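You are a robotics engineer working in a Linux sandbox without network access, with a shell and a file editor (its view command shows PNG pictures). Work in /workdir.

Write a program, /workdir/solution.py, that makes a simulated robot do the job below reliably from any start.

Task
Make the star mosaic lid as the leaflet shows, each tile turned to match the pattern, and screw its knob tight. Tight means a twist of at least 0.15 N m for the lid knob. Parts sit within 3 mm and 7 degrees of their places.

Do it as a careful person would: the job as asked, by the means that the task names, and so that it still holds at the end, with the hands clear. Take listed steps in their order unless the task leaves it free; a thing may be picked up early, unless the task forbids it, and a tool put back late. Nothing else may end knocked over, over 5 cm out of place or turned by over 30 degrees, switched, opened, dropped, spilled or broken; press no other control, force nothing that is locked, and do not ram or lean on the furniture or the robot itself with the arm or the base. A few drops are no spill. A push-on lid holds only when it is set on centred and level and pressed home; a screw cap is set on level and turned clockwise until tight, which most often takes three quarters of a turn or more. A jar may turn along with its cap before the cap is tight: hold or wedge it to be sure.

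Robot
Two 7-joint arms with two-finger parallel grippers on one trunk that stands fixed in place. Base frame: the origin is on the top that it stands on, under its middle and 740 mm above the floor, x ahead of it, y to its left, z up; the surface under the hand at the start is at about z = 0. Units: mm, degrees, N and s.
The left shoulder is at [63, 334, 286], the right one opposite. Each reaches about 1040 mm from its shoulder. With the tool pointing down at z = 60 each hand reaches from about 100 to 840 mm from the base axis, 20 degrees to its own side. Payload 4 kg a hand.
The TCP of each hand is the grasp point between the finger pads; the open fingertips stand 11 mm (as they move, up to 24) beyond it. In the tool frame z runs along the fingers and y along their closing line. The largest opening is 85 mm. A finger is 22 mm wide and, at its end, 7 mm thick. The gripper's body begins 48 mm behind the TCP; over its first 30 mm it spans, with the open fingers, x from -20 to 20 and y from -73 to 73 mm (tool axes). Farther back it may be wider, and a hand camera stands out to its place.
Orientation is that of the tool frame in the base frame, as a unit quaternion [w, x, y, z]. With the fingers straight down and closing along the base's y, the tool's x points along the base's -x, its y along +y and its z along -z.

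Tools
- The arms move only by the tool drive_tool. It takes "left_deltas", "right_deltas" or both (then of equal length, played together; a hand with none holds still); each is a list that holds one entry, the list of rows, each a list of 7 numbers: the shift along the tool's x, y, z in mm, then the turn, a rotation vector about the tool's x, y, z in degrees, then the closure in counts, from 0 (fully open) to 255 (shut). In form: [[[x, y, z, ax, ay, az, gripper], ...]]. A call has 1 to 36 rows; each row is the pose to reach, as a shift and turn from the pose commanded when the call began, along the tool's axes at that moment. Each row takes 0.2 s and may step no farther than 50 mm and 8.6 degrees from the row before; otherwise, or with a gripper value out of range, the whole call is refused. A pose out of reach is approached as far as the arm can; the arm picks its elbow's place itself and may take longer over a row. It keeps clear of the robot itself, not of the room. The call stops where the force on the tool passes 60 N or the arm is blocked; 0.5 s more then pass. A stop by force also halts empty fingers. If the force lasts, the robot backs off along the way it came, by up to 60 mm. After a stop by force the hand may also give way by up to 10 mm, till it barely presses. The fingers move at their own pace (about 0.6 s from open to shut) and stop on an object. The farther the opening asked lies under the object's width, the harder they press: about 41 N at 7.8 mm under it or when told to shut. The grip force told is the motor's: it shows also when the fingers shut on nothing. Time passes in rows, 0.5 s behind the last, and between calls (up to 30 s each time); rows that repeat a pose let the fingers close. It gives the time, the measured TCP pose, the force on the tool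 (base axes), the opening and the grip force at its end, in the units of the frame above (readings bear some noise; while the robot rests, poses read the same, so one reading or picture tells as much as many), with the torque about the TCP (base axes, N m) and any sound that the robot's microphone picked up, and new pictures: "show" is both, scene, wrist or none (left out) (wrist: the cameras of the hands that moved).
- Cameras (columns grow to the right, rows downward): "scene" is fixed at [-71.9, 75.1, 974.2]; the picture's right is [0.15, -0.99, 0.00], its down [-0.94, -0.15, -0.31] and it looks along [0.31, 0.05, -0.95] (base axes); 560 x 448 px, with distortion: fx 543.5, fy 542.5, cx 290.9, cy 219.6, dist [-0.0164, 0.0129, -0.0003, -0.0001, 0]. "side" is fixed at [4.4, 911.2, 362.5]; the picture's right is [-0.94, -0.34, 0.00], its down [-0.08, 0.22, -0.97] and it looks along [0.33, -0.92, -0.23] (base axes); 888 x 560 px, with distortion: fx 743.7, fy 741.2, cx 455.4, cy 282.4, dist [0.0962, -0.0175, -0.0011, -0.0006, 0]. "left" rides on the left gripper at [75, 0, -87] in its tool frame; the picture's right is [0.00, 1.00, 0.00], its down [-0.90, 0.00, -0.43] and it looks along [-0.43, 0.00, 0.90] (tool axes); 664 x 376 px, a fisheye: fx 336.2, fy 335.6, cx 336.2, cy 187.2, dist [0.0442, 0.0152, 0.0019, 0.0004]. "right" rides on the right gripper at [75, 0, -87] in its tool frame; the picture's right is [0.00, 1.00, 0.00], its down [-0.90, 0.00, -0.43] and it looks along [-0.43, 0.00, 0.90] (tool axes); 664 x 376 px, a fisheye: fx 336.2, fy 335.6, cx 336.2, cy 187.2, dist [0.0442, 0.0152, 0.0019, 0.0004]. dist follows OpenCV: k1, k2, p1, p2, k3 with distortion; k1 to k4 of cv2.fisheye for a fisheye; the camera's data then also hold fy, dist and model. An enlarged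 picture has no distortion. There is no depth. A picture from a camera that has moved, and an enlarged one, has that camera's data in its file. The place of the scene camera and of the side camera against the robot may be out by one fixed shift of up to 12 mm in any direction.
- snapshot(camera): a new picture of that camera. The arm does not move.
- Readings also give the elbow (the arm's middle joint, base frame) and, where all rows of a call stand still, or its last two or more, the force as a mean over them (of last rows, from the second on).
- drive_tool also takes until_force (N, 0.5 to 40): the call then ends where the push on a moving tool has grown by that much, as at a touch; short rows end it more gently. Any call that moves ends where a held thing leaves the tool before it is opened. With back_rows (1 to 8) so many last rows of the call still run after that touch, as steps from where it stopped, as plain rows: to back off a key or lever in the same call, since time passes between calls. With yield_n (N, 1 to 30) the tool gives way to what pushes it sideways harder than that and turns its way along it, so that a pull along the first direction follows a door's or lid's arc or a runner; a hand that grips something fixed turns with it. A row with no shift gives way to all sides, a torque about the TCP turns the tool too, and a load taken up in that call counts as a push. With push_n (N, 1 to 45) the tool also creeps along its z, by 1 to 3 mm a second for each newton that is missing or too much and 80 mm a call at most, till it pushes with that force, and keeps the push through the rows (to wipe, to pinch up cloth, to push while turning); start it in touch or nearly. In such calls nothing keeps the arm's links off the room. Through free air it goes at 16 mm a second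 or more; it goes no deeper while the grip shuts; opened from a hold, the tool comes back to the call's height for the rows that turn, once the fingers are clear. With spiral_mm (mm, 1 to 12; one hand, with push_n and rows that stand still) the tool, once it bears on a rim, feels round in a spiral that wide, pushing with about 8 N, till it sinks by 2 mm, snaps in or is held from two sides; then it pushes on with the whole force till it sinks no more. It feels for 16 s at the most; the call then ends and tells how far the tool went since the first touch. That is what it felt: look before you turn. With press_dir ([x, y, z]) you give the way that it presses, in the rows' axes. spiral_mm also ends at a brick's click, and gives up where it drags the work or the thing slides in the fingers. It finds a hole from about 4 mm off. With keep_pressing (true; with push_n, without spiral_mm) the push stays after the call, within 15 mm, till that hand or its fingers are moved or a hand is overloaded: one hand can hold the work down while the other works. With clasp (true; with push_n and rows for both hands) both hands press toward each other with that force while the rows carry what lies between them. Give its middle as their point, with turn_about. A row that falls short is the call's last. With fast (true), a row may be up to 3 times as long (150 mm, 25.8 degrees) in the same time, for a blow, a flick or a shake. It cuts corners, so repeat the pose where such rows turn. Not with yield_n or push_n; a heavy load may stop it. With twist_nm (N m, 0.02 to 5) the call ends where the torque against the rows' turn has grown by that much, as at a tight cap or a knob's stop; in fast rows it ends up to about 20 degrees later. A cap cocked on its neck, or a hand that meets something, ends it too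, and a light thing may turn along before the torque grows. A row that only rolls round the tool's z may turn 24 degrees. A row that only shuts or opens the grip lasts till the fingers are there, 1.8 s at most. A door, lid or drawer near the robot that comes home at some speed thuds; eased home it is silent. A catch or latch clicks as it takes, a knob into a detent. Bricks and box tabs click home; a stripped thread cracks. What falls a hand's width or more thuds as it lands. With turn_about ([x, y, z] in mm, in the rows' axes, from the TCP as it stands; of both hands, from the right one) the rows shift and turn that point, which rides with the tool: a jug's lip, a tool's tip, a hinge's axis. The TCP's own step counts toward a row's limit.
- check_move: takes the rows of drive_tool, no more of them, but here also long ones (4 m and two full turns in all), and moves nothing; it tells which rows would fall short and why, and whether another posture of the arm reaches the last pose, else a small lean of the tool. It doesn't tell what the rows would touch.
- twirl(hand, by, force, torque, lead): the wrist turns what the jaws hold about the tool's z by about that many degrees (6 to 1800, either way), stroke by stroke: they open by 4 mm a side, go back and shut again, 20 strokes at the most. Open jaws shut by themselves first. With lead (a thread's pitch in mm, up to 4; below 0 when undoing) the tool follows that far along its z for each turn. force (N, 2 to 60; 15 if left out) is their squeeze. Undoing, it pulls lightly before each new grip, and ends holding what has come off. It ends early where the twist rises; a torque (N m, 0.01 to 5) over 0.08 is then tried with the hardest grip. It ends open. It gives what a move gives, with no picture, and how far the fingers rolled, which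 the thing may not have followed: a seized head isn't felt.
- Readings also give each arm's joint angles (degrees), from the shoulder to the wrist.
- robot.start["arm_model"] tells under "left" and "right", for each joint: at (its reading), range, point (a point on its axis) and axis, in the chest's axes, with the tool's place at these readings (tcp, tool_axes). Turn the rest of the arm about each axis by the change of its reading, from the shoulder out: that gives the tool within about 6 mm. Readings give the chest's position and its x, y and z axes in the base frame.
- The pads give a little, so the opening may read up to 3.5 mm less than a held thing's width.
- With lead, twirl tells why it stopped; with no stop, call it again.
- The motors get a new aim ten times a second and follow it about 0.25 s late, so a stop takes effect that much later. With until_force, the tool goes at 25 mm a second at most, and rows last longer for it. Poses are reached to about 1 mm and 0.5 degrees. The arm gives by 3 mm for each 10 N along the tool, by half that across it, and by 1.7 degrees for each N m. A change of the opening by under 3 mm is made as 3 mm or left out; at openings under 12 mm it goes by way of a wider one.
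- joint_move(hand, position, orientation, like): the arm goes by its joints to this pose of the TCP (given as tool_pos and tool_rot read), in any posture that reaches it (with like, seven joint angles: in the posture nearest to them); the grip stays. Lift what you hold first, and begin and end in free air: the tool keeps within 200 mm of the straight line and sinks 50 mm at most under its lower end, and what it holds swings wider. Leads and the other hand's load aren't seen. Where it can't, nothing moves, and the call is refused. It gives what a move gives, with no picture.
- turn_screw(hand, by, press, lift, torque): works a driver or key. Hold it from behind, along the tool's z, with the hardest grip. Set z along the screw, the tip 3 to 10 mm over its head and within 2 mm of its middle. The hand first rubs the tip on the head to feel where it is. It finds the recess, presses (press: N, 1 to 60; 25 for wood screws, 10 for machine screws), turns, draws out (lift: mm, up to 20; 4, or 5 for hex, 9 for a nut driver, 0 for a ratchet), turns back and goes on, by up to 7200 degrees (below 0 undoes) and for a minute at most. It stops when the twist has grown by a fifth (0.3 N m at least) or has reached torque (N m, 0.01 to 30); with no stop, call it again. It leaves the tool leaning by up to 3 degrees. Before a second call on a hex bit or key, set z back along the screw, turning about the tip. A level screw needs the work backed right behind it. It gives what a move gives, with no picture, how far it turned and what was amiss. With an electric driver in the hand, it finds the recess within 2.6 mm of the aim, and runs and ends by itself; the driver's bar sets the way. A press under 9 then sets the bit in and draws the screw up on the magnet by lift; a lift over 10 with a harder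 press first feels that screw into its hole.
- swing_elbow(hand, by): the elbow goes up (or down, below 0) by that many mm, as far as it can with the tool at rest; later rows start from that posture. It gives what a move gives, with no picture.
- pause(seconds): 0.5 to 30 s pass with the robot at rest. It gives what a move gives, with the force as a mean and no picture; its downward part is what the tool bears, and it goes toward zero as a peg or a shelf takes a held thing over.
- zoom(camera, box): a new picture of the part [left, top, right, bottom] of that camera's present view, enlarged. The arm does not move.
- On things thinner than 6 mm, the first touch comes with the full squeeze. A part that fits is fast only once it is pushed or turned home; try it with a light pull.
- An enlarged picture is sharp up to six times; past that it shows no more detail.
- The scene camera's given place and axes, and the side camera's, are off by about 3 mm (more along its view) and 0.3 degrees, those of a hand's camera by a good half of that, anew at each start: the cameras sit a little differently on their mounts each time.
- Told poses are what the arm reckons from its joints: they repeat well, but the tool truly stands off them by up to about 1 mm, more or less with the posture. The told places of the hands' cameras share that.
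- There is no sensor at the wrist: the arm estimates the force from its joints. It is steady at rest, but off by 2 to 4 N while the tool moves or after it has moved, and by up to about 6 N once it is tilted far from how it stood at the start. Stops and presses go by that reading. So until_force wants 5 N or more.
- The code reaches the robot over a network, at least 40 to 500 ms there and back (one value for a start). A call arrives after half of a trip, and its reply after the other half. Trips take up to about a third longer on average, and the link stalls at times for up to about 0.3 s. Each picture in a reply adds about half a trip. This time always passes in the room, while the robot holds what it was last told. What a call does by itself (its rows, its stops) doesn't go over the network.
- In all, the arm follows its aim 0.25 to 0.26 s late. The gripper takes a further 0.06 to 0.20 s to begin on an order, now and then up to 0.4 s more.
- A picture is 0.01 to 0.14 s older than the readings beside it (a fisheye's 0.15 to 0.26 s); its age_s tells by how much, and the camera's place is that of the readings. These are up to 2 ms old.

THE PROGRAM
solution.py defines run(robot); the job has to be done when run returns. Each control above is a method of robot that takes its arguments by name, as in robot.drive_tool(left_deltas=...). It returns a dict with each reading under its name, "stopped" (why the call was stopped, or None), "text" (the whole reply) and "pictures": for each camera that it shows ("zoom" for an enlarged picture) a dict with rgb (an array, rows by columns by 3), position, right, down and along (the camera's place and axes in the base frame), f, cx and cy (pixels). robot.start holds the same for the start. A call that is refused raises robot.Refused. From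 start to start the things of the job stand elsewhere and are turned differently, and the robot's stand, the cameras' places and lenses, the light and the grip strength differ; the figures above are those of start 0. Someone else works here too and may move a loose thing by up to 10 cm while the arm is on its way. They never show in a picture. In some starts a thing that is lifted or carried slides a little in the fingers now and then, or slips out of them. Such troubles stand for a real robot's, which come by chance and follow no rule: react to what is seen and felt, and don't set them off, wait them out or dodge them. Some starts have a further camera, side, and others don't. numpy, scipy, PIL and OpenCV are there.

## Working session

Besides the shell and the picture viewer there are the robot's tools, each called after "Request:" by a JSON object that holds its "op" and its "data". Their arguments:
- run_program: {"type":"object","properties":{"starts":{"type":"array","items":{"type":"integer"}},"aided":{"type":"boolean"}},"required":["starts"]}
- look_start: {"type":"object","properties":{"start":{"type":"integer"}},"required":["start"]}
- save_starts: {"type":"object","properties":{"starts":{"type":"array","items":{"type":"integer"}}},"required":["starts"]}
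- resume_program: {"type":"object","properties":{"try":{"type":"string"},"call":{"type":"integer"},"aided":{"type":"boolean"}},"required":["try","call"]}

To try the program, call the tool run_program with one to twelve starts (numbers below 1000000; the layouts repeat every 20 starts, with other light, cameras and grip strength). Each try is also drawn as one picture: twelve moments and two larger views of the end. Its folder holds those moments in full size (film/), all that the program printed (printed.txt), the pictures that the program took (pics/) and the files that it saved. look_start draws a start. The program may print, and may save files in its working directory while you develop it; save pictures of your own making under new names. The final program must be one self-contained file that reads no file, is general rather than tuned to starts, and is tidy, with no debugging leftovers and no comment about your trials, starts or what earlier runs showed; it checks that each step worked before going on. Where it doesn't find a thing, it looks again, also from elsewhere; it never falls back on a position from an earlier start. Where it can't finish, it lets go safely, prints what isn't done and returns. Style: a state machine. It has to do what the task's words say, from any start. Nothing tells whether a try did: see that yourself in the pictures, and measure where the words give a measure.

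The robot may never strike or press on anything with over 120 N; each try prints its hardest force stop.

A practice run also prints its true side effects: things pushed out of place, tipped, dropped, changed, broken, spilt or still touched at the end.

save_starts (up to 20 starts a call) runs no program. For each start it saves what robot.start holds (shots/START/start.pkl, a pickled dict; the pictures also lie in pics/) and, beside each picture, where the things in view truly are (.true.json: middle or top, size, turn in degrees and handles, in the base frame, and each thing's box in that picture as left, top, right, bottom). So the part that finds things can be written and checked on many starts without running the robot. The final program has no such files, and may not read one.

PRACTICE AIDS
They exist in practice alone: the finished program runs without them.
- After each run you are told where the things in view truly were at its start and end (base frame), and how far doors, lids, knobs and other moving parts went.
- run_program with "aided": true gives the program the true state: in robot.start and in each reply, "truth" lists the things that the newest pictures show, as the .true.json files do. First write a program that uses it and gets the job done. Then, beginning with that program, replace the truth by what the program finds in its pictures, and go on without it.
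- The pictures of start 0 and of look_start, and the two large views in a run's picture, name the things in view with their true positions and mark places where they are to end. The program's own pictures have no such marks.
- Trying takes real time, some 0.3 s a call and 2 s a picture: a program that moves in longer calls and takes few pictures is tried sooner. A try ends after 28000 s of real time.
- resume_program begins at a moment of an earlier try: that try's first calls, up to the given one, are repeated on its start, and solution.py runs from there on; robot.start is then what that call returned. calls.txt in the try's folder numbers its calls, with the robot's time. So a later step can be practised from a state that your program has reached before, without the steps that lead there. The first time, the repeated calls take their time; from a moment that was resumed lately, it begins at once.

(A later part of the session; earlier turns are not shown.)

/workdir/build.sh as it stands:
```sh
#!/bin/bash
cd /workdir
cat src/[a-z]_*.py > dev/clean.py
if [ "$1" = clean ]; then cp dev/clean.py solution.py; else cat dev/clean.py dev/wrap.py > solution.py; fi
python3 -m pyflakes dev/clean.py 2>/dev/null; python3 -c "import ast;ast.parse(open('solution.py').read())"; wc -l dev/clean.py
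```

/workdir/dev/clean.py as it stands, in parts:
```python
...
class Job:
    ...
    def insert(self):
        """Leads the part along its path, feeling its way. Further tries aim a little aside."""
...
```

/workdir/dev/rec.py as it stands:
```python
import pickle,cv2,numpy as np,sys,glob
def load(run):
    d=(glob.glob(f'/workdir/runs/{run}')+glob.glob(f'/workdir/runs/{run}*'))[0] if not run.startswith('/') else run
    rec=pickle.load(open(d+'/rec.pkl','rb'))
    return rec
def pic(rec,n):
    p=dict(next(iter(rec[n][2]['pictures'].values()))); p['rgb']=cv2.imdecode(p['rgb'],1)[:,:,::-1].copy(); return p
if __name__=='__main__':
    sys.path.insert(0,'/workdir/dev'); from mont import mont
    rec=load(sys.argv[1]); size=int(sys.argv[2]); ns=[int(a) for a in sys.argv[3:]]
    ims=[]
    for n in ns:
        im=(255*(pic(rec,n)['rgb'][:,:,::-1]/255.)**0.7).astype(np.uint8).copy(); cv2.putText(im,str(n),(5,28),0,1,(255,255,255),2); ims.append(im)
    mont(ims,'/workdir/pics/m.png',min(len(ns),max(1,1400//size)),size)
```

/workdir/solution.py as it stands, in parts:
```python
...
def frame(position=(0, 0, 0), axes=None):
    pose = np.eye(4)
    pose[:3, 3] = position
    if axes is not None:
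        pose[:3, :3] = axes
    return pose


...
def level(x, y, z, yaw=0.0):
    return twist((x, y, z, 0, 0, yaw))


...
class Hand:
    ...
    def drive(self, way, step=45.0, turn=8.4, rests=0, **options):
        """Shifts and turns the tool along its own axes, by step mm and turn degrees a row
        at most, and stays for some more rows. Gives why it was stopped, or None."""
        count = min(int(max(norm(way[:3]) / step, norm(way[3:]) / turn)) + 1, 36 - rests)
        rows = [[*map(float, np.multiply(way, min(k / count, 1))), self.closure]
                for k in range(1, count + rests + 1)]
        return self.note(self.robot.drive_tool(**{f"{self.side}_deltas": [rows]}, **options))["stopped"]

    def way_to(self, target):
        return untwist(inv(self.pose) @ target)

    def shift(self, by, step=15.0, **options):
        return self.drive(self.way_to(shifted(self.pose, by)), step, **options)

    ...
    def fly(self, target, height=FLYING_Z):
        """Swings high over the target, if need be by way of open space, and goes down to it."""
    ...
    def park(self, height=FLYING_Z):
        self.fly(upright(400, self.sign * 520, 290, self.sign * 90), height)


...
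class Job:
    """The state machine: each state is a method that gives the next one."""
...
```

```bash
cd /workdir; for d in runs/034_start*; do echo "== $d: $(grep -E '^(RECOVER|LOCATE|RESCUE|NUDGE|DRAG|SET_DOWN|HAND_OVER|BACK_OFF|SCREW_AGAIN|SURVEY)' $d/log.txt | tail -n +2| cut -d' ' -f1-3| tr '\n' ',' | cut -c1-300)"; echo "   twists: $(grep -E "twist_nm" $d/log.txt | sed -E 's/.*twist_nm.: ([0-9.]+).*STOP.*/\1S/; s/.*twist_nm.: ([0-9.]+).*/\1-/' | sed 's/0.35//' | tr -d '\n')  sounds: $(grep -o 'SOUND.*' $d/log.txt | tr '\n' ',') refused: $(grep -c REFUSED $d/log.txt)"; done
python3 - <<'E'
import sys,glob
sys.path.insert(0,'dev')
from rec import load
import numpy as np
ang=dict(zip((70,72,73,74,75,76,78,180,181,182,183),(6,6,16,14,11,9,14,13,21,11,11)))
for s in ang:
    L=load(f'034_start{s}')
    tw=[(i,c) for i,c in enumerate(L) if 'twist_nm' in c[1]]
    h='left' if 'left_deltas' in tw[0][1][1] else 'right'
    print(s,h,'grip',np.median([c[2][h+'_finger_force'] for i,c in tw]),'strokes',len(tw)-1,'deg',ang[s],'first call',tw[0][0])
E
```

```text
== runs/034_start180: 
   twists: SS----SSS0.18S  sounds:  refused: 0
== runs/034_start181: 
   twists: SSS0.18S  sounds:  refused: 0
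== runs/034_start182: RECOVER far bar,LOCATE far bar,
   twists: S--------S---------S---S0.18S  sounds:  refused: 0
== runs/034_start183: 
   twists: SSS0.18S  sounds:  refused: 0
== runs/034_start70: RECOVER near left,LOCATE near left,
   twists: SSS0.18S  sounds:  refused: 0
== runs/034_start71: RECOVER near right,LOCATE near right,RESCUE near right,SET_DOWN near right,LOCATE near right,RECOVER near bar,LOCATE near bar,LOCATE near bar,RESCUE near bar,HAND_OVER near bar,HAND_OVER near bar,HAND_OVER near bar,HAND_OVER near bar,HAND_OVER near bar,HAND_OVER near bar,SET_DOWN near bar,
   twists:   sounds:  refused: 0
== runs/034_start72: SURVEY right point,RECOVER far right,LOCATE far right,RECOVER far right,LOCATE far right,NUDGE far right,
   twists: SSS0.18S  sounds:  refused: 0
== runs/034_start73: 
   twists: -SSS0.18S  sounds:  refused: 0
== runs/034_start74: SURVEY centre tile,
   twists: SSS0.18S  sounds:  refused: 0
== runs/034_start75: 
   twists: S-S--------SSS0.18S  sounds:  refused: 0
== runs/034_start76: 
   twists: S-----S-SSS0.18S  sounds:  refused: 0
== runs/034_start78: RECOVER near right,LOCATE near right,
   twists: SSS0.18S  sounds:  refused: 0
70 left grip 26.0 strokes 3 deg 6 first call 515
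72 left grip 28.6 strokes 3 deg 6 first call 590
73 right grip 40.7 strokes 4 deg 16 first call 468
74 right grip 32.75 strokes 3 deg 14 first call 496
75 left grip 24.9 strokes 14 deg 11 first call 475
76 left grip 26.85 strokes 11 deg 9 first call 463
78 left grip 42.6 strokes 3 deg 14 first call 501
180 left grip 29.75 strokes 9 deg 13 first call 476
181 right grip 44.0 strokes 3 deg 21 first call 461
182 right grip 19.8 strokes 24 deg 11 first call 493
183 right grip 38.0 strokes 3 deg 11 first call 474
```

```bash
cd /workdir && awk '/^SEEK near bar/{p=1} p' runs/034_start71/log.txt | sed -E 's/ like=\[.*\]//; s/ F=\[[^]]*\]//' | grep -vE 'snapshot|zoom' | cut -c1-200 | head -120
```

```text
SEEK near bar
  #451 t=860.0 r n=2 d=[-0.1, 0.2, -51.0, -0.0, 0.0, -0.0, 0.0]  -> p=[272.8, 25.5, 175.5] w=85.1 j=[44, 24, -20, 104, 10, 53, 111]
  #452 t=865.6 r JOINT -> p=[216.9, 229.3, 174.5] j=[76, 43, 4, 68, -3, 70, 16] 
  #453 t=866.6 r n=2 d=[-0.0, -0.1, 51.8, -0.1, 0.1, 0.1, 0.0]  -> p=[216.8, 229.5, 123.0] w=85.1 j=[77, 46, 5, 72, -4, 63, 17]
  #454 t=868.3 r n=2 d=[0.0, 0.0, 0.0, 0.0, 0.0, 0.0, 165.0]  -> p=[216.4, 229.1, 122.9] w=29.5 j=[77, 46, 5, 72, -4, 62, 17]
  search ['frame bar'] 0.89@[-58, 204, 89]
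  fit frame bar n=9 lid:[-57.7  204.21  -2.23   0.04  -0.02  90.32] vs guess:[ 0.26 -0.    1.04  0.   -0.03  0.03] e=0.88 c=1.00
GRASP near bar
  #457 t=870.9 r n=1 d=[1.1, 1.2, 9.4, -0.1, 0.1, -1.5, 165.0]  -> p=[217.7, 230.2, 113.5] w=29.5 j=[77, 46, 5, 72, -4, 61, 18]
  #458 t=874.1 r n=13 d=[-0.1, -0.4, 38.0, -0.0, -0.0, -0.0, 165.0] {'until_force': 9.0} -> p=[217.4, 230.1, 75.7] w=29.5 j=[77, 49, 4, 74, -4, 56, 18]
  #459 t=875.4 r n=2 d=[0.0, 0.0, 0.0, 0.0, 0.0, 0.0, 255.0]  -> p=[217.5, 230.1, 76.0] w=14.0 j=[77, 49, 4, 74, -4, 56, 18]
BRING near bar
  #460 t=876.8 r n=4 d=[0.1, 0.4, -51.3, -0.0, -0.0, -0.0, 255.0]  -> p=[217.9, 230.0, 126.8] w=14.0 j=[76, 46, 4, 72, -3, 63, 17]
  #461 t=878.0 r n=9 d=[-213.7, -1.1, -0.5, 0.3, -0.0, 0.2, 255.0]  -> p=[217.2, 141.2, 127.0] w=0.0 j=[73, 36, 3, 92, -2, 52, 20] STOP stopped in row 4 (right hand): the held thing left the tool; the
  RAISED Slipped [217.69 196.52  86.58]
RECOVER near bar
LOCATE near bar
  #462 t=879.7 r n=2 d=[0.0, 0.0, 0.0, 0.0, 0.0, 0.0, 0.0]  -> p=[217.1, 141.1, 126.8] w=85.1 j=[73, 36, 3, 92, -2, 52, 20]
  #463 t=880.7 r n=2 d=[0.3, -0.1, -48.2, 0.0, -0.0, 0.0, 0.0]  -> p=[216.8, 140.9, 175.0] w=85.1 j=[73, 32, 2, 88, -2, 59, 20]
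  #464 t=882.0 r JOINT -> p=[218.0, 186.8, 175.0] j=[70, 38, -5, 78, 3, 65, 14] 
  #465 t=882.9 r n=1 d=[-0.2, -0.4, 21.0, 0.0, 0.2, -0.0, 0.0]  -> p=[216.8, 186.1, 154.0] w=85.1 j=[70, 39, -5, 80, 4, 62, 14]
  #468 t=885.1 r n=1 d=[-0.1, 0.0, -20.9, -0.0, 0.0, -0.0, 0.0]  -> p=[216.8, 186.0, 175.2] w=85.1 j=[70, 38, -5, 78, 4, 65, 14]
  #469 t=890.4 r JOINT -> p=[227.7, 196.6, 174.4] j=[67, 40, -9, 75, 6, 66, 103] 
  #470 t=891.2 r n=1 d=[0.0, -0.2, 20.4, 0.1, 0.1, -0.2, 0.0]  -> p=[227.6, 195.9, 154.5] w=85.1 j=[68, 41, -8, 76, 6, 63, 104]
  #473 t=893.5 r n=1 d=[-0.0, 0.0, -20.3, 0.0, -0.0, -0.0, 0.0]  -> p=[227.5, 196.1, 174.9] w=85.1 j=[68, 39, -8, 75, 6, 66, 104]
  #474 t=897.2 r JOINT -> p=[218.0, 206.6, 175.2] j=[45, 57, -68, 72, 51, 82, 163] 
  #475 t=898.1 r n=1 d=[0.1, 0.3, 21.2, 0.0, 0.2, -0.0, 0.0]  -> p=[217.8, 206.2, 154.3] w=85.1 j=[45, 58, -67, 74, 52, 80, 162]
  #478 t=900.4 r n=1 d=[0.1, -0.0, -20.9, -0.0, 0.0, -0.0, 0.0]  -> p=[217.6, 206.0, 175.1] w=85.1 j=[45, 57, -67, 72, 51, 82, 163]
  #479 t=913.2 r JOINT -> p=[207.6, 196.6, 175.0] j=[72, 39, -5, 76, 3, 66, -77] 
  #480 t=914.1 r n=1 d=[0.2, 0.0, 21.0, 0.0, 0.2, 0.1, 0.0]  -> p=[207.8, 197.0, 154.1] w=85.1 j=[72, 40, -4, 78, 4, 62, -77]
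  hunt frame bar about [218. 197.] mid=[187.97 183.36  33.59] x=[ 0.01 -1.    0.01] up=[-1.   -0.01 -0.06] score=1.42 (5.7s)
LOCATE near bar
  #483 t=922.3 r n=1 d=[0.1, -0.0, -21.0, -0.0, -0.0, -0.0, 0.0]  -> p=[207.7, 196.4, 174.2] w=85.1 j=[72, 38, -4, 76, 3, 65, -77]
  #484 t=923.4 r JOINT -> p=[177.9, 183.2, 175.7] j=[70, 36, -11, 81, 7, 63, -83] 
  #485 t=924.2 r n=1 d=[0.1, -0.2, 21.7, -0.1, 0.1, -0.0, 0.0]  -> p=[178.0, 183.4, 153.6] w=85.1 j=[71, 38, -11, 82, 7, 60, -83]
  #488 t=926.5 r n=1 d=[-0.0, 0.0, -21.3, 0.0, 0.0, -0.0, 0.0]  -> p=[178.3, 183.6, 174.8] w=85.1 j=[71, 37, -11, 81, 7, 63, -83]
  #489 t=931.6 r JOINT -> p=[188.2, 173.4, 174.7] j=[63, 37, -22, 82, 15, 64, 2] 
  #490 t=932.5 r n=1 d=[0.0, -0.3, 20.7, 0.1, 0.2, -0.2, 0.0]  -> p=[187.5, 172.9, 154.4] w=85.1 j=[63, 38, -22, 84, 16, 60, 2]
  #493 t=934.8 r n=1 d=[0.1, 0.0, -20.4, 0.0, 0.0, 0.0, 0.0]  -> p=[187.3, 173.4, 175.4] w=85.1 j=[62, 37, -22, 83, 15, 63, 3]
  #494 t=940.5 r JOINT -> p=[197.6, 183.8, 175.2] j=[70, 37, -8, 80, 6, 64, 101] 
  #495 t=941.3 r n=1 d=[-0.4, -0.5, 21.2, 0.0, 0.0, -0.0, 0.0]  -> p=[198.9, 183.2, 153.8] w=85.1 j=[70, 38, -8, 82, 6, 61, 100]
  #498 t=943.8 r n=1 d=[0.0, 0.0, -21.3, 0.0, 0.0, -0.0, 0.0]  -> p=[199.0, 182.6, 175.4] w=85.1 j=[70, 37, -9, 80, 6, 64, 100]
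  #499 t=947.8 r JOINT -> p=[188.4, 193.1, 174.7] j=[48, 50, -58, 77, 42, 76, 164] 
  #500 t=948.6 r n=1 d=[-0.3, 0.4, 20.7, 0.1, -0.2, 0.1, 0.0]  -> p=[187.1, 193.7, 154.2] w=85.1 j=[48, 51, -57, 79, 44, 72, 162]
  hunt frame bar about [188. 183.] mid=[187.78 182.35  33.31] x=[ 0.01 -1.    0.  ] up=[-1.   -0.01 -0.01] score=1.59 (5.6s)
RESCUE near bar
  rescue options 85 (0.2s)
    opt p=[187.86 133.37  54.69] z=[ 0.01 -0.   -1.  ] y=[-1.   -0.01 -0.01] w=24 o=38 hold=[-49.   -12.    21.34 -90.     0.     0.  ]
    opt p=[187.87 133.37  53.19] z=[ 0.01 -0.   -1.  ] y=[-1.   -0.01 -0.01] w=24 o=38 hold=[-49.   -12.    19.84 -90.     0.     0.  ]
  #503 t=961.4 r n=22 d=[30.2, -0.2, 14.7, 1.0, 1.0, 179.8, 0.0]  -> p=[187.3, 164.2, 139.7] w=85.1 j=[67, 38, -14, 87, 9, 57, 7]
  #504 t=966.4 r n=22 d=[-30.7, 0.7, 15.2, 0.4, 1.8, 179.3, 0.0]  -> p=[188.3, 132.4, 125.0] w=85.1 j=[97, 37, 34, 96, -24, 55, -143]
  #505 t=967.8 r n=2 d=[0.0, 0.0, 0.0, 0.0, 0.0, 0.0, 141.0]  -> p=[188.3, 132.5, 124.8] w=38.3 j=[96, 37, 34, 96, -24, 55, -143]
  #506 t=969.0 r n=2 d=[-1.1, 1.0, 45.1, 0.0, -0.3, 0.3, 141.0]  -> p=[187.9, 133.6, 79.0] w=38.3 j=[95, 41, 32, 99, -27, 48, -141]
  #507 t=971.4 r n=9 d=[0.3, 0.2, 24.3, -0.0, 0.0, -0.0, 141.0] {'until_force': 9.0} -> p=[187.8, 133.9, 54.7] w=38.3 j=[94, 44, 30, 100, -29, 45, -140]
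  #508 t=972.5 r n=2 d=[0.4, -0.0, 0.0, 0.0, 0.2, -0.2, 141.0]  -> p=[187.7, 133.5, 55.3] w=38.3 j=[94, 43, 30, 100, -29, 45, -139]
  #509 t=973.9 r n=2 d=[0.0, 0.0, 0.0, 0.0, 0.0, 0.0, 255.0]  -> p=[187.7, 133.0, 55.1] w=23.9 j=[94, 43, 30, 100, -29, 44, -139]
HAND_OVER near bar
  #510 t=975.6 r n=5 d=[-0.5, -1.7, -194.9, -0.0, -0.0, 0.0, 255.0]  -> p=[187.8, 132.9, 250.5] w=23.9 j=[99, 28, 38, 85, -17, 73, -149]
  #511 t=985.1 r JOINT -> p=[344.1, 117.7, 250.0] j=[-21, 99, -86, 130, 0, -20, -170] 
  KEYS {'the left upper arm leant on something, up to 13 N': ''}
  #512 t=986.5 r n=4 d=[0.2, -96.0, 0.5, -0.2, -0.1, 0.2, 255.0]  -> p=[343.8, 118.2, 153.3] w=24.5 j=[-24, 115, -79, 126, 2, -14, -155]
SEEK near bar
  #514 t=988.5 l n=1 d=[0.0, 0.0, -9.6, 0.0, 0.0, -0.0, 255.0]  -> p=[399.9, 520.3, 300.1] w=0.0 j=[-42, 13, -16, 94, 4, 74, 116]
  #515 t=996.6 l JOINT -> p=[392.8, 139.6, 299.8] j=[21, 12, -11, 95, 2, 74, -32] 
  #516 t=997.9 l n=3 d=[0.3, 0.0, 71.2, -0.1, 0.1, -0.1, 255.0]  -> p=[392.9, 139.6, 229.1] w=0.0 j=[23, 15, -8, 104, 2, 60, -32]
  #517 t=999.3 l n=2 d=[0.0, 0.0, 0.0, 0.0, 0.0, 0.0, 165.0]  -> p=[392.9, 139.6, 229.1] w=30.1 j=[23, 15, -8, 104, 2, 60, -32]
  search ['frame bar'] 0.67@[98, 78, 113]
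  fit frame bar n=9 lid:[ 99.22  77.67 103.67  -0.06  -0.1  112.69] vs guess:[-0.34 -0.87  0.77 -0.09  0.   -0.58] e=0.55 c=0.95
HAND_OVER near bar
  #520 t=1002.0 l n=1 d=[0.2, 0.1, -30.9, -0.0, -0.0, 0.0, 165.0]  -> p=[393.3, 139.3, 259.9] w=30.1 j=[23, 13, -8, 101, 2, 66, -31]
  #521 t=1010.1 l JOINT -> p=[400.2, 520.3, 290.0] j=[-43, 13, -16, 95, 4, 72, 115] 
  #522 t=1011.6 r n=3 d=[0.4, 96.2, -0.0, -0.0, 0.0, -0.0, 255.0]  -> p=[343.3, 118.1, 250.5] w=24.5 j=[-20, 104, -91, 130, -14, -21, -154]
  #523 t=1013.3 r JOINT -> p=[344.3, 118.2, 249.7] j=[-21, 99, -87, 130, -1, -20, -170] 
  #524 t=1014.7 r n=4 d=[-0.3, -95.7, -0.3, 0.0, -0.2, -0.3, 255.0]  -> p=[344.5, 117.5, 153.9] w=24.5 j=[-24, 115, -79, 126, 2, -15, -155]
SEEK near bar
  #526 t=1016.6 l n=1 d=[0.0, -0.0, -10.0, 0.0, 0.0, -0.0, 165.0]  -> p=[400.1, 519.8, 300.0] w=30.1 j=[-43, 13, -16, 94, 4, 74, 116]
  #527 t=1024.8 l JOINT -> p=[394.1, 138.5, 300.0] j=[23, 12, -8, 95, 2, 74, -31] 
  #528 t=1026.0 l n=3 d=[-0.0, 0.2, 70.1, -0.2, -0.1, -0.3, 165.0]  -> p=[394.5, 138.3, 230.0] w=30.1 j=[23, 16, -8, 104, 2, 61, -31]
  search ['frame bar'] 0.64@[99, 77, 113]
  fit frame bar n=9 lid:[ 97.95  76.23 103.04   0.    -0.06 112.55] vs guess:[ 0.16  1.   -1.15 -0.04 -0.02 -0.1 ] e=0.54 c=0.97
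HAND_OVER near bar
  #531 t=1028.7 l n=1 d=[0.0, 0.2, -29.8, 0.0, -0.0, 0.0, 165.0]  -> p=[394.5, 138.3, 260.0] w=30.1 j=[23, 14, -8, 100, 2, 66, -31]
  #532 t=1036.8 l JOINT -> p=[399.9, 520.0, 290.1] j=[-42, 13, -16, 95, 4, 72, 116] 
  #533 t=1038.2 r n=3 d=[-0.5, 95.4, 0.0, 0.0, 0.0, 0.0, 255.0]  -> p=[344.1, 117.8, 250.2] w=23.9 j=[-20, 104, -90, 130, -13, -22, -155]
  #534 t=1039.8 r JOINT -> p=[344.3, 117.7, 249.7] j=[-21, 99, -86, 130, 1, -21, -171] 
  #535 t=1041.3 r n=4 d=[0.7, -95.7, 0.2, 0.0, 0.3, 0.3, 255.0]  -> p=[343.2, 117.7, 154.3] w=23.9 j=[-24, 115, -80, 126, -1, -14, -152]
SEEK near bar
  #537 t=1043.2 l n=1 d=[-0.0, -0.0, -9.9, -0.0, 0.0, -0.0, 165.0]  -> p=[399.8, 519.8, 299.8] w=30.1 j=[-42, 13, -16, 94, 4, 74, 116]
  #538 t=1051.4 l JOINT -> p=[391.9, 138.8, 299.9] j=[21, 12, -11, 95, 3, 74, -32] 
  #539 t=1052.6 l n=3 d=[0.3, -0.2, 70.9, -0.2, -0.1, -0.1, 165.0]  -> p=[392.3, 139.1, 229.0] w=30.1 j=[23, 15, -8, 104, 2, 61, -32]
  search ['frame bar'] 0.66@[98, 76, 113]
  fit frame bar n=9 lid:[ 98.05  76.79 103.08  -0.05  -0.07 112.44] vs guess:[ 0.06 -0.28 -0.19 -0.07  0.02 -0.64] e=0.57 c=0.95
SEEK near bar
  #542 t=1055.5 l n=2 d=[0.1, 0.4, -70.6, -0.0, 0.0, 0.0, 165.0]  -> p=[392.6, 139.6, 300.1] w=30.1 j=[23, 11, -8, 95, 2, 73, -31]
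  #543 t=1059.3 l JOINT -> p=[370.2, 100.4, 299.8] j=[26, 12, -13, 94, 3, 74, 28] 
  #544 t=1060.6 l n=3 d=[-0.1, -0.3, 70.8, -0.2, -0.0, -0.1, 165.0]  -> p=[370.4, 100.6, 229.1] w=30.1 j=[26, 16, -13, 103, 4, 61, 27]
  search ['frame bar'] 0.62@[98, 76, 113]
  fit frame bar n=9 lid:[ 97.91  76.19 103.83   0.09  -0.08 112.53] vs guess:[-0.61  0.18  0.56 -0.02 -0.09  0.03] e=0.71 c=0.99
GRASP near bar
  #547 t=1063.3 l n=1 d=[0.4, 1.1, 9.6, 0.3, 0.2, -0.1, 165.0]  -> p=[371.6, 99.9, 221.1] w=30.1 j=[26, 17, -13, 104, 4, 59, 27]
  #548 t=1064.9 l n=14 d=[-0.6, 1.1, 39.3, 0.0, 0.0, -0.0, 165.0] {'until_force': 9.0} -> p=[371.2, 100.3, 216.4] w=30.1 j=[26, 17, -13, 105, 4, 58, 27] STOP stopped in row 5 (left hand): the force on
  #549 t=1065.8 l n=1 d=[0.1, -0.1, -13.0, 0.0, -0.0, 0.0, 165.0]  -> p=[370.0, 100.0, 228.7] w=30.1 j=[26, 16, -13, 104, 4, 60, 27]
HAND_OVER near bar
  #550 t=1066.6 l n=1 d=[0.3, -0.1, -31.3, 0.0, 0.0, -0.0, 165.0]  -> p=[369.8, 100.1, 260.5] w=30.1 j=[26, 14, -14, 100, 4, 66, 28]
  #551 t=1071.8 l JOINT -> p=[399.7, 520.5, 290.2] j=[-41, 13, -14, 95, 3, 72, 116] 
  #552 t=1073.8 r n=3 d=[0.3, 95.9, -0.0, -0.0, 0.0, -0.0, 255.0]  -> p=[344.4, 117.2, 247.5] w=23.9 j=[-21, 104, -90, 130, -12, -21, -155]
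  #553 t=1076.2 r JOINT -> p=[344.0, 117.4, 250.3] j=[-21, 99, -87, 130, 0, -20, -170] 
  #554 t=1077.7 r n=4 d=[0.1, -96.3, 0.3, 0.2, -0.1, 0.1, 255.0]  -> p=[344.4, 118.0, 153.8] w=23.9 j=[-24, 116, -80, 126, -3, -15, -150]
SEEK near bar
  #556 t=1079.6 l n=1 d=[0.0, -0.0, -9.8, -0.0, 0.0, -0.0, 165.0]  -> p=[399.8, 520.3, 300.1] w=30.1 j=[-41, 13, -14, 94, 3, 74, 116]
  #557 t=1087.7 l JOINT -> p=[393.9, 139.6, 299.7] j=[21, 12, -10, 95, 2, 73, -31] 
  #558 t=1089.0 l n=3 d=[-0.4, -0.2, 71.1, 0.2, -0.1, 0.0, 165.0]  -> p=[393.2, 140.0, 228.9] w=30.1 j=[22, 16, -10, 104, 3, 61, -32]
  search ['frame bar'] 0.63@[99, 77, 113]
  fit frame bar n=9 lid:[ 99.06  77.27 102.82  -0.07  -0.1  112.03] vs guess:[ 0.17 -0.19 -0.13 -0.1   0.02 -0.69] e=0.56 c=0.97
SEEK near bar
  #561 t=1091.8 l n=2 d=[-0.0, -0.3, -71.2, -0.0, 0.0, 0.0, 165.0]  -> p=[392.9, 139.9, 300.7] w=30.1 j=[21, 12, -10, 95, 2, 74, -32]
  #562 t=1095.7 l JOINT -> p=[371.7, 100.9, 299.6] j=[27, 12, -11, 94, 3, 74, 30] 
  #563 t=1096.9 l n=3 d=[-0.3, 0.1, 71.0, -0.2, -0.0, -0.2, 165.0]  -> p=[371.4, 101.2, 228.4] w=30.1 j=[27, 16, -11, 103, 4, 61, 28]
  search ['frame bar'] 0.61@[99, 76, 113]
  fit frame bar n=9 lid:[ 98.87  76.94 103.21   0.11  -0.1  112.29] vs guess:[-0.23  0.08  0.26 -0.01 -0.11 -0.05] e=0.79 c=0.99
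```

```bash
cd /workdir && cat src/d_rescue.py; sed -n '/^class Bar/,/^class [A-Z][a-z]*(/p' src/b_parts.py | head -50; grep -n "BAR\b\|BAR_\|PEG\|RACK" src/b_parts.py | head -30
```

```text
# ---------------------------------------------------------------- grips on fallen parts

LEANS = np.arange(-30, 51, 5)       # the tool's tilts that keep it off the mat; above 0 the camera goes up
BAR_END = 49.0                      # where on a bar the fingers clear its peg


def lean(angle):
    return twist((0, 0, 0, 0, angle, 0))


def uprightness(kind, pose):
    return abs(pose[2, 2]) if kind is COLLAR else pose[2, 2]


def best_lean(kind, hold):
    """The tool's tilt at which the held part is best set down, and how near to
    upright the part then is. A bar is laid flat."""
    poses = [upright(0, 0, 0) @ lean(angle) @ hold for angle in LEANS]
    merits = [-abs(pose[2, 0]) if kind is BAR else uprightness(kind, pose) for pose in poses]
    best = np.argmax(merits)
    return LEANS[best], merits[best]


def is_held_upright(hold):
    """Whether a bar that is held so can be put in its place."""
    return hold[2, 2] < -0.96 and abs(hold[0, 3]) < 20


def is_held_by_end(hold):
    """Whether a bar that is held so can be handed over."""
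    return abs(hold[1, 2]) > 0.96 and abs(hold[0, 0]) > 0.96 and hold[0, 3] < 6 - BAR_END


def squeeze(kind, hold):
    """The width that the fingers meet on a part that lies so between them, and
    the smaller of the two areas that they press on."""
    x, y, z = carry(hold, kind.skin).T
    near = (abs(x) < 13.5) & (z < tip_length(kind.width))
    if not near.any():
        return 0.0, 0
    padded = y[near & (abs(x) < 11)]
    return np.ptp(y[near]), min((padded > y[near].max() - 0.7).sum(), (padded < y[near].min() + 0.7).sum())


def grip_frames(kind, part):
    """Ways to point the tool at the middle of a part, from about above."""
    if kind is BAR:
        lines = [(0, 1, 0), (0, -1, 0), (0, 0, 1), (0, 0, -1)]
    else:
        lines = circle((0, 0, 0), 1, 4 if kind.symmetry else 24, -45, 315)[0]
    for line in lines:
        y = part[:3, :3] @ line
        other = part[:3, 0 if kind is BAR else 2]
        z = min((other, -other, np.cross(y, other), np.cross(other, y)), key=lambda axis: axis[2])
        for angle in (0, -15, 15, -30, 30):
            pose = frame(kind.middle(part), np.column_stack([np.cross(y, z), y, z])) @ lean(angle)
            if pose[2, 2] < -0.75:
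                yield pose


def plan_rescue(kind, part, scene):
    """The grips that are free on a part that lies any way up, the most useful
    first, as (tool pose, width, opening)."""
    options, skins = [], {}
    for centred in grip_frames(kind, part):
        offsets = (0, -16, 16, BAR_END) if kind is BAR else (0, -6, 6, -12, 12) if kind.symmetry else (0, -5, 5)
        for along, depth in product(offsets, np.arange(-14, 9, 1.5)):
            pick = centred @ level(along, 0, depth - tip_length(kind.width))
            hold = inv(pick) @ part
            width, area = squeeze(kind, hold)
            width = round(width)
            if area < 25 or width > max(kind.width, kind.height) + 1:
                continue
            if kind is BAR:
                use = 3 * is_held_upright(hold) + 2 * is_held_by_end(hold) - abs(hold[2, 0])
            else:
                use = 1.5 * best_lean(kind, hold)[1] - abs(along) / 40
            for room, margin, safety in ((14, 3, 0.8), (12, 1, 0.4), (7, 0, 0)):
                if (width, room) not in skins:
                    skins[width, room] = gripper_skin(width, width + room)
                way = np.r_[skins[width, room], skins[width, room] - (0, 0, 15)]
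                if scene.clearance(carry(pick, way), margin).min() > 1.2:
                    merit = use + safety + min(area, 160) / 130 - pick[2, 2] * 1.5
                    options.append((merit, pick, width, width + room))
                    break
    return [option[1:] for option in sorted(options, key=lambda option: -option[0])]


def plan_escape(kind, part, scene):
    """A level shift through free room after which a hemmed-in part can be gripped."""
    skin = carry(part, kind.skin[:600])
    sunk = min(scene.clearance(skin, -2).min(), 0)
    ways = circle((0, 0, 0), 1, 8, -22.5, 337.5)[0]
    for distance in (10, 20, 35, 50):
        ways = [way for way in ways if not scene.mat.distance(skin + distance * way).any()
                and all(scene.clearance(skin + d * way, -2).min() > sunk - 2 for d in range(0, distance + 1, 5))]
        for way in ways:
            if plan_rescue(kind, shifted(part, distance * way), scene):
                return distance * way
    return None


class Bar(Kind):
    name, half, height, symmetry = "frame bar", (52.5, 7.0), 24.0, 180
    hangs, rest, proof = PEG_LENGTH, 9.0, 0.22

    def __init__(self):
        pegs = [block_skin((x - 3, -3, -PEG_LENGTH), (x + 3, 3, 0)) for x in (-PEG_OUT, PEG_OUT)]
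        super().__init__(join([block_skin((-52.5, -7, 0), (52.5, 7, 24)), *pegs]),
                         lambda x, y, z: RED if z > 20 and (abs(x) > 50 or abs(y) > 4) else WOOD)
        self.heads = np.array([((i - 16.5) * 3.088, y, 21.3) for i in range(34) for y in (-5.95, 5.95)]
                              + [(x, y, 21.3) for x in (-51.4, 51.4) for y in (-3, 0, 3)])
        self.colours = np.r_[patch(self.heads + (0, 0, 1), RED, 0.5),
                             patch(rectangle(47, 2, 22.5, 3)[0], WOOD, 0.3),
                             patch(rectangle(55.5, 10.5, 22.5, 3)[0], PLAIN, 0.2)]

    def outline(self, eye):
        return join([head_outlines(self.heads, 1.48, 2.0, eye)] + foot_outlines(52.4, 6.95, eye))


class Round(Kind):
9:PEG_LENGTH = 8.0
11:BAR_OUT, BAR_ALONG, PEG_OUT = 52.6, 7.12, 32.0
12:HOLES = np.array([carry(level(0, 0, 0, yaw), (BAR_OUT, BAR_ALONG + side * PEG_OUT, 0))
96:    hangs, rest, proof = PEG_LENGTH, 9.0, 0.22
99:        pegs = [block_skin((x - 3, -3, -PEG_LENGTH), (x + 3, 3, 0)) for x in (-PEG_OUT, PEG_OUT)]
133:BAR = Bar()
143:KINDS = (BAR, CENTRE, POINT, CORNER, COLLAR, KNOB)
145:RACK = Body(drilled(block_skin((-48, -9, -BAR.rest), (48, 9, 0)), [(-PEG_OUT, 0), (PEG_OUT, 0)]))
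```

```bash
cd /workdir && grep -l HAND_OVER runs/*/log.txt; grep -h -A4 '^HAND_OVER' runs/018_start8/log.txt runs/024_start34/log.txt | grep -E 'JOINT|KEYS' | cut -c1-160; grep -H "leant" runs/*/log.txt | cut -c1-150 | head; python3 dev/rec.py 034_start71 460 502 519 546; ls runs/034_start71/film
```

```text
runs/015_start17/log.txt
runs/024_start34/log.txt
runs/034_start71/log.txt
  #449 t=835.4 r JOINT -> p=[419.8, 51.5, 300.0] j=[45, 30, -3, 67, 2, 82, -67] like=[27, 32, -30, 105, 22, 48, -86] 
  #450 t=844.4 r JOINT -> p=[342.0, 118.7, 249.9] j=[6, 53, -28, 131, -115, 70, -80] like=[11, 32, -30, 105, 22, 48, -70] 
runs/034_start71/log.txt:  KEYS {'the left upper arm leant on something, up to 13 N': ''}
00_0s.png
01_44s.png
02_92s.png
03_135s.png
04_187s.png
05_258s.png
06_408s.png
07_573s.png
08_749s.png
09_874s.png
10_1025s.png
11_1169s.png
```

View /workdir/pics/m.png

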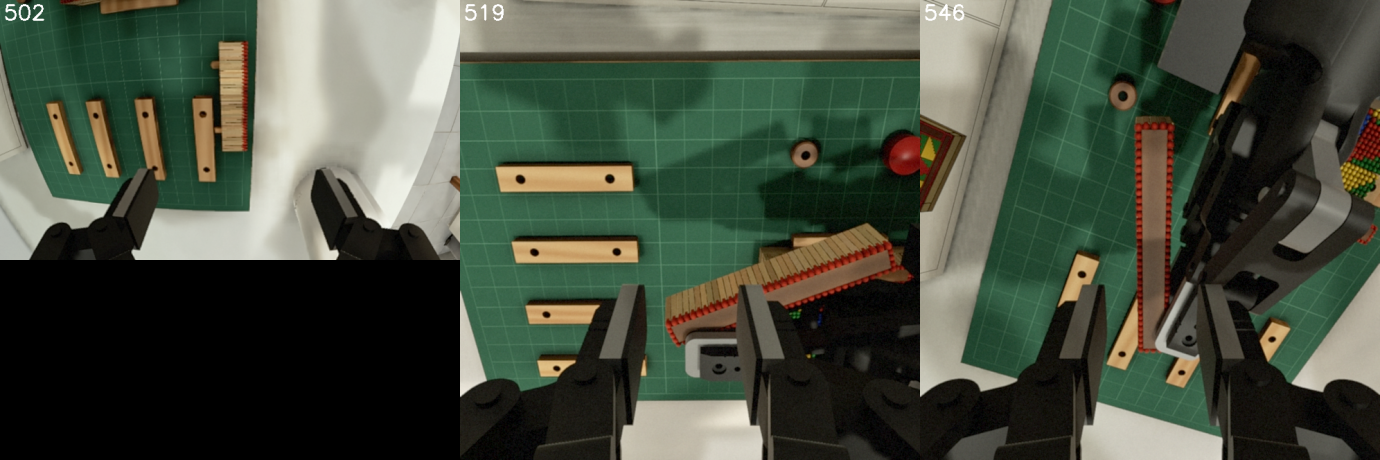

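View /workdir/runs/034_start71/film/10_1025s.png

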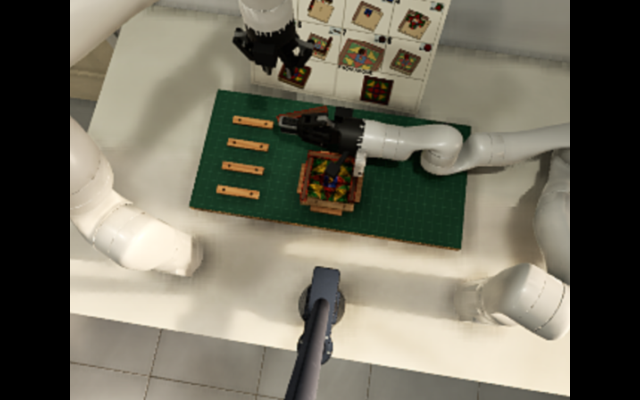

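```bash
cd /workdir && grep -E '#511 ' runs/034_start71/log.txt; python3 - <<'E'
import sys
sys.path.insert(0,'dev')
from rec import load
L=load('034_start71'); print(L[511][2]['text'][-420:])
E
grep -A5 '^HAND_OVER' runs/015_start17/log.txt | grep JOINT | cut -c1-170; grep -B8 -A3 '^HAND_OVER' runs/024_start34/log.txt | cut -c1-170 | grep -E 'opt|JOINT|255'; awk '/^HAND_OVER/{n++} n>=6' runs/034_start71/log.txt | cut -c1-190 | head -20
```

```text
  #511 t=985.1 r JOINT -> p=[344.1, 117.7, 250.0] j=[-21, 99, -86, 130, 0, -20, -170] like=[11, 32, -30, 105, 22, 48, -169] 

right_tool_rot: [0.004, 0.002, 0.708, 0.706]
right_wrist_force: [0.7, -1.4, -1.2]
right_moment: [0.26, -0.01, 0.43]
right_gripper_width: 24.5
right_finger_force: 28.0
right_joint angles: [-20.6, 99.0, -86.5, 130.3, 0.3, -20.4, -170.4]
right_elbow: [446.0, -488.2, 226.0]
the left upper arm leant on something, up to 13 N
chest position: [0.1, -0.2, 285.7]
chest axes: [[1.0, 0.0, 0.0], [0.0, 1.0, 0.0], [0.0, 0.0, 1.0]]
  #463 t=895.7 l JOINT -> p=[419.4, 169.5, 260.2] j=[11, 15, -16, 98, 4, 67, -161] like=[4, 32, -30, 105, 22, 48, -170] 
  #465 t=906.2 l JOINT -> p=[341.0, 162.7, 249.9] j=[-53, 56, -36, 131, 124, -64, -104] like=[-42, 32, -30, 105, 22, 48, -130] 
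  #469 t=915.7 r JOINT -> p=[291.7, 141.5, 300.0] j=[65, 31, 3, 66, -1, 83, 118] like=[44, 32, -30, 105, 22, 48, 97] 
  #440 t=818.6 r JOINT -> p=[289.7, -22.4, 175.5] j=[2, 23, -47, 118, -1, 37, 39] like=[20, 32, -30, 105, 22, 48, 25] 
  #447 t=827.8 r n=2 d=[0.0, 0.0, 0.0, 0.0, 0.0, 0.0, 255.0]  -> p=[287.5, -14.5, 84.2] F=[-1.4, -1.1, 2.7] w=24.8 j=[13, 34, -37, 124, 6, 19, 35]
  #448 t=829.1 r n=4 d=[50.5, -22.7, -156.3, 0.0, 0.0, -0.0, 255.0]  -> p=[286.6, -15.0, 250.6] F=[-1.0, -0.1, 1.5] w=24.8 j=[-3, 15, -52, 110, -6, 51, 40]
  #449 t=835.4 r JOINT -> p=[419.8, 51.5, 300.0] j=[45, 30, -3, 67, 2, 82, -67] like=[27, 32, -30, 105, 22, 48, -86] 
HAND_OVER near bar
  RAISED GiveUp handing over failed for the near bar
FINISH near bar
  #588 t=1142.5 l JOINT -> p=[400.3, 519.8, 290.1] j=[-41, 13, -14, 95, 4, 72, 116] like=[-49, 32, -30, 105, 22, 48, 99] 
SET_DOWN near bar
  #589 t=1148.2 r n=22 d=[20.7, -46.3, 21.5, 0.1, 127.1, -127.1, 255.0]  -> p=[323.7, 140.0, 105.4] F=[0.3, 0.3, 0.4] w=23.9 j=[28, 63, -71, 82, 60, 76, -103]
  #590 t=1151.8 r n=15 d=[0.1, 0.4, 44.0, 0.0, -0.0, -0.0, 255.0] {'until_force': 9.0} -> p=[323.8, 139.9, 61.1] F=[0.0, -0.3, 2.7] w=23.9 j=[28, 67, -69, 84, 63, 72, -105]
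  #591 t=1153.6 r n=15 d=[0.1, 0.1, 14.0, 0.0, -0.0, 0.0, 255.0] {'until_force': 7.0} -> p=[323.9, 139.9, 61.1] F=[0.4, -0.3, 2.3] w=23.9 j=[28, 67, -68, 84, 63, 72, -105] STOP stopped in ro
  #592 t=1154.8 r n=2 d=[0.0, 0.0, 0.0, 0.0, 0.0, 0.0, 141.0]  -> p=[323.9, 139.9, 61.0] F=[0.2, 0.0, 1.8] w=38.0 j=[28, 67, -68, 84, 63, 72, -105]
  #593 t=1156.0 r n=3 d=[0.0, 0.0, -30.0, 0.0, 0.0, 0.0, 141.0]  -> p=[323.7, 139.7, 91.8] F=[0.4, -0.2, 0.9] w=38.0 j=[28, 64, -70, 83, 60, 74, -104]
  #594 t=1157.2 r n=2 d=[-0.3, -1.0, -83.2, 0.0, -0.0, 0.0, 141.0]  -> p=[323.7, 139.8, 175.0] F=[-0.3, 1.2, 1.8] w=38.0 j=[28, 58, -74, 77, 55, 83, -100]
  #595 t=1168.8 r JOINT -> p=[400.3, -520.2, 289.8] j=[-44, 14, -18, 95, 5, 72, 114] like=[-49, 32, -30, 105, 22, 48, 99] 
```

```bash
cd /workdir && ./build.sh && cat >> solution.py <<'E'
def _x(self):
    for h in (self.left,self.right):
        h.shift((330 - h.pose[0, 3], 0, 300 - h.pose[2, 3]), 45.0); h.park()
    for h in (self.left,self.right):
      for lid in ((272,-25),(272,125),(322,75)):
        for sg in (1,-1):
          for ox,turn in ((70,0),(100,30)):
            L=level(*lid,39)
            y, z = np.array([0, 0, sg]), np.array([0, -h.sign, 0])
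            offer = L @ level(ox,115,115,h.sign*turn) @ frame((0,0,0), np.column_stack([np.cross(y, z), y, z]))
            x=offer[:3,0]; down=np.array([0,0,-1.0])
            over=frame(offer[:3,3]+(0,0,100),np.column_stack([x,np.cross(down,x),down]))
            n0=self.robot.n
            try:
                h.fly(over,250)
                j0=self.robot.rec[-1][2][h.side+'_joint angles']
                s=h.drive(h.way_to(offer),20.0)
                o=self.robot.rec[-1][2]; w=h.way_to(offer)
                print(h.side[0],lid,sg,ox,turn,'x=%+d'%round(x[0]),np.round(j0).astype(int).tolist(),'->',np.round(o[h.side+'_joint angles']).astype(int).tolist(),'err %.0f %.0f'%(norm(w[:3]),norm(w[3:])),'elb',round(o[h.side+'_elbow'][2]),s or '',[k for c in self.robot.rec[n0:] for k in c[2] if 'leant' in k] or '')
                h.drive(h.way_to(over),20.0)
            except Obstructed as e: print(h.side,lid,sg,ox,turn,e)
      h.park(260)
    return None
Job.find_blank=_x
E
```

```text
1624 dev/clean.py
```

Request:
{"op": "run_program", "data": {"starts": [4], "aided": true}}

```text
start 4: the program ran to its end; ended at 352 s after 82 calls; force stops 0; side effects: none; picture: runs/035_start4/film.png
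truly, at the start (base frame, mm): frame bar middle [267.0, 230.0, 44.0], turned -90.0 degrees; frame bar middle [325.0, 230.0, 44.0], turned -90.0 degrees; frame bar middle [383.0, 230.0, 44.0], turned -90.0 degrees; frame bar middle [441.0, 230.0, 44.0], turned -90.0 degrees; centre tile middle [332.0, -168.0, 34.0], turned -90.0 degrees; point tile middle [262.0, -100.0, 34.0], turned 0.0 degrees; point tile middle [262.0, -236.0, 34.0], turned -90.0 degrees; point tile middle [332.0, -236.0, 34.0], turned -180.0 degrees; point tile middle [402.0, -168.0, 34.0], turned -90.0 degrees; corner tile middle [262.0, -168.0, 34.0], turned 90.0 degrees; corner tile middle [332.0, -100.0, 34.0], turned 0.0 degrees; corner tile middle [402.0, -100.0, 34.0], turned -90.0 degrees; corner tile middle [402.0, -236.0, 34.0], turned 0.0 degrees; wooden collar middle [457.0, 60.0, 32.0], turned -90.0 degrees; lid knob middle [457.0, -10.0, 36.0], turned -90.0 degrees; lid blank middle [322.0, 25.0, 50.0], turned -90.0 degrees
truly, at the end (base frame, mm): frame bar middle [267.0, 230.0, 44.0], turned -90.0 degrees; frame bar middle [325.0, 230.0, 44.0], turned -90.0 degrees; frame bar middle [383.0, 230.0, 44.0], turned -90.0 degrees; frame bar middle [441.0, 230.0, 44.0], turned -90.0 degrees; centre tile middle [332.0, -168.0, 34.0], turned -90.0 degrees; point tile middle [262.0, -100.0, 34.0], turned 0.0 degrees; point tile middle [262.0, -236.0, 34.0], turned -90.0 degrees; point tile middle [332.0, -236.0, 34.0], turned -180.0 degrees; point tile middle [402.0, -168.0, 34.0], turned -90.0 degrees; corner tile middle [262.0, -168.0, 34.0], turned 90.0 degrees; corner tile middle [332.0, -100.0, 34.0], turned 0.0 degrees; corner tile middle [402.0, -100.0, 34.0], turned -90.0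 degrees; corner tile middle [402.0, -236.0, 34.0], turned 0.0 degrees; wooden collar middle [457.0, 60.0, 32.0], turned -90.0 degrees; lid knob middle [457.0, -10.0, 36.0], turned -90.0 degrees; white tray middle [227.0, -785.0, 15.0], turned -90.0 degrees
 to 62 N']
l (272, 125) -1 70 0 x=-1 [-23, 4, -43, 114, 4, 63, 158] -> [-86, 113, -81, 118, 26, 56, 176] err 1 1 elb 124  
l (272, 125) -1 100 30 x=-1 [-26, 10, -48, 110, 8, 64, 125] -> [-103, 124, -80, 139, 67, 33, 139] err 2 2 elb 55 stopped in row 11 (left hand): the arm was blocked (upper arm on something outside); the commanded pose is now the measured one ['the left upper arm leant on something, up to 19 N']
l (322, 75) 1 70 0 x=+1 [-12, 15, -43, 104, 11, 65, -35] -> [-64, 86, -54, 116, -24, 48, 48] err 2 0 elb 320  ['the left upper arm leant on something, up to 11 N']
l (322, 75) 1 100 30 x=+1 [8, 15, -17, 100, 5, 66, -56] -> [-82, 109, -66, 137, -21, 1, 51] err 0 0 elb 151  
l (322, 75) -1 70 0 x=-1 [-14, 16, -46, 104, 12, 66, 144] -> [-74, 113, -83, 115, 27, 48, 175] err 1 0 elb 125  
l (322, 75) -1 100 30 x=-1 [-1, 16, -28, 100, 8, 66, 120] -> [-83, 110, -67, 137, 34, 1, 177] err 1 0 elb 146  
r (272, -25) 1 70 0 x=-1 [53, 29, -5, 77, 2, 74, 122] -> [-28, 110, -73, 128, 29, -12, 176] err 1 0 elb 151  
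r (272, -25) 1 100 30 x=-1 [52, 32, -2, 73, 1, 75, 96] -> [13, 54, -45, 145, 0, -73, 128] err 23 21 elb 535  
r (272, -25) -1 70 0 x=+1 [54, 29, -3, 77, 1, 73, -57] -> [-29, 112, -76, 128, 10, -12, 16] err 0 0 elb 133  
r (272, -25) -1 100 30 x=+1 [52, 32, -3, 73, 2, 75, -84] -> [12, 56, -47, 145, 0, -74, -49] err 22 20 elb 526  
r (272, 125) 1 70 0 x=-1 [68, 50, 14, 40, -10, 92, 120] -> [-3, 109, -80, 113, 25, -22, 176] err 2 0 elb 153  
r (272, 125) 1 100 30 x=-1 [64, 53, 13, 33, -11, 95, 93] -> [61, 65, -2, 123, -2, -97, 91] err 1 0 elb 466  
r (272, 125) -1 70 0 x=+1 [71, 51, 24, 39, -18, 93, -56] -> [40, 64, -3, 115, -132, 88, 92] err 1 0 elb 468  
r (272, 125) -1 100 30 x=+1 [65, 53, 16, 33, -12, 95, -87] -> [45, 68, -22, 122, 6, -96, -69] err 1 0 elb 444  
r (322, 75) 1 70 0 x=-1 [61, 46, 10, 47, -7, 87, 126] -> [-13, 109, -81, 112, 24, -10, 176] err 0 1 elb 157  
r (322, 75) 1 100 30 x=-1 [60, 49, 16, 40, -12, 91, 100] -> [22, 75, -37, 124, 22, -90, 128] err 1 0 elb 396  
r (322, 75) -1 70 0 x=+1 [66, 47, 23, 47, -17, 89, -49] -> [32, 64, -1, 114, -122, 88, 89] err 1 0 elb 469  
r (322, 75) -1 100 30 x=+1 [62, 50, 22, 40, -16, 92, -78] -> [21, 77, -39, 124, 22, -89, -50] err 1 0 elb 388  
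Not done: far bar, left bar, centre tile, far point tile, left point tile, right point tile, near point tile, far left corner tile, far right corner tile, near left corner tile, near right corner tile, right bar, near bar, collar, knob
calls 82 real 171 {}
```

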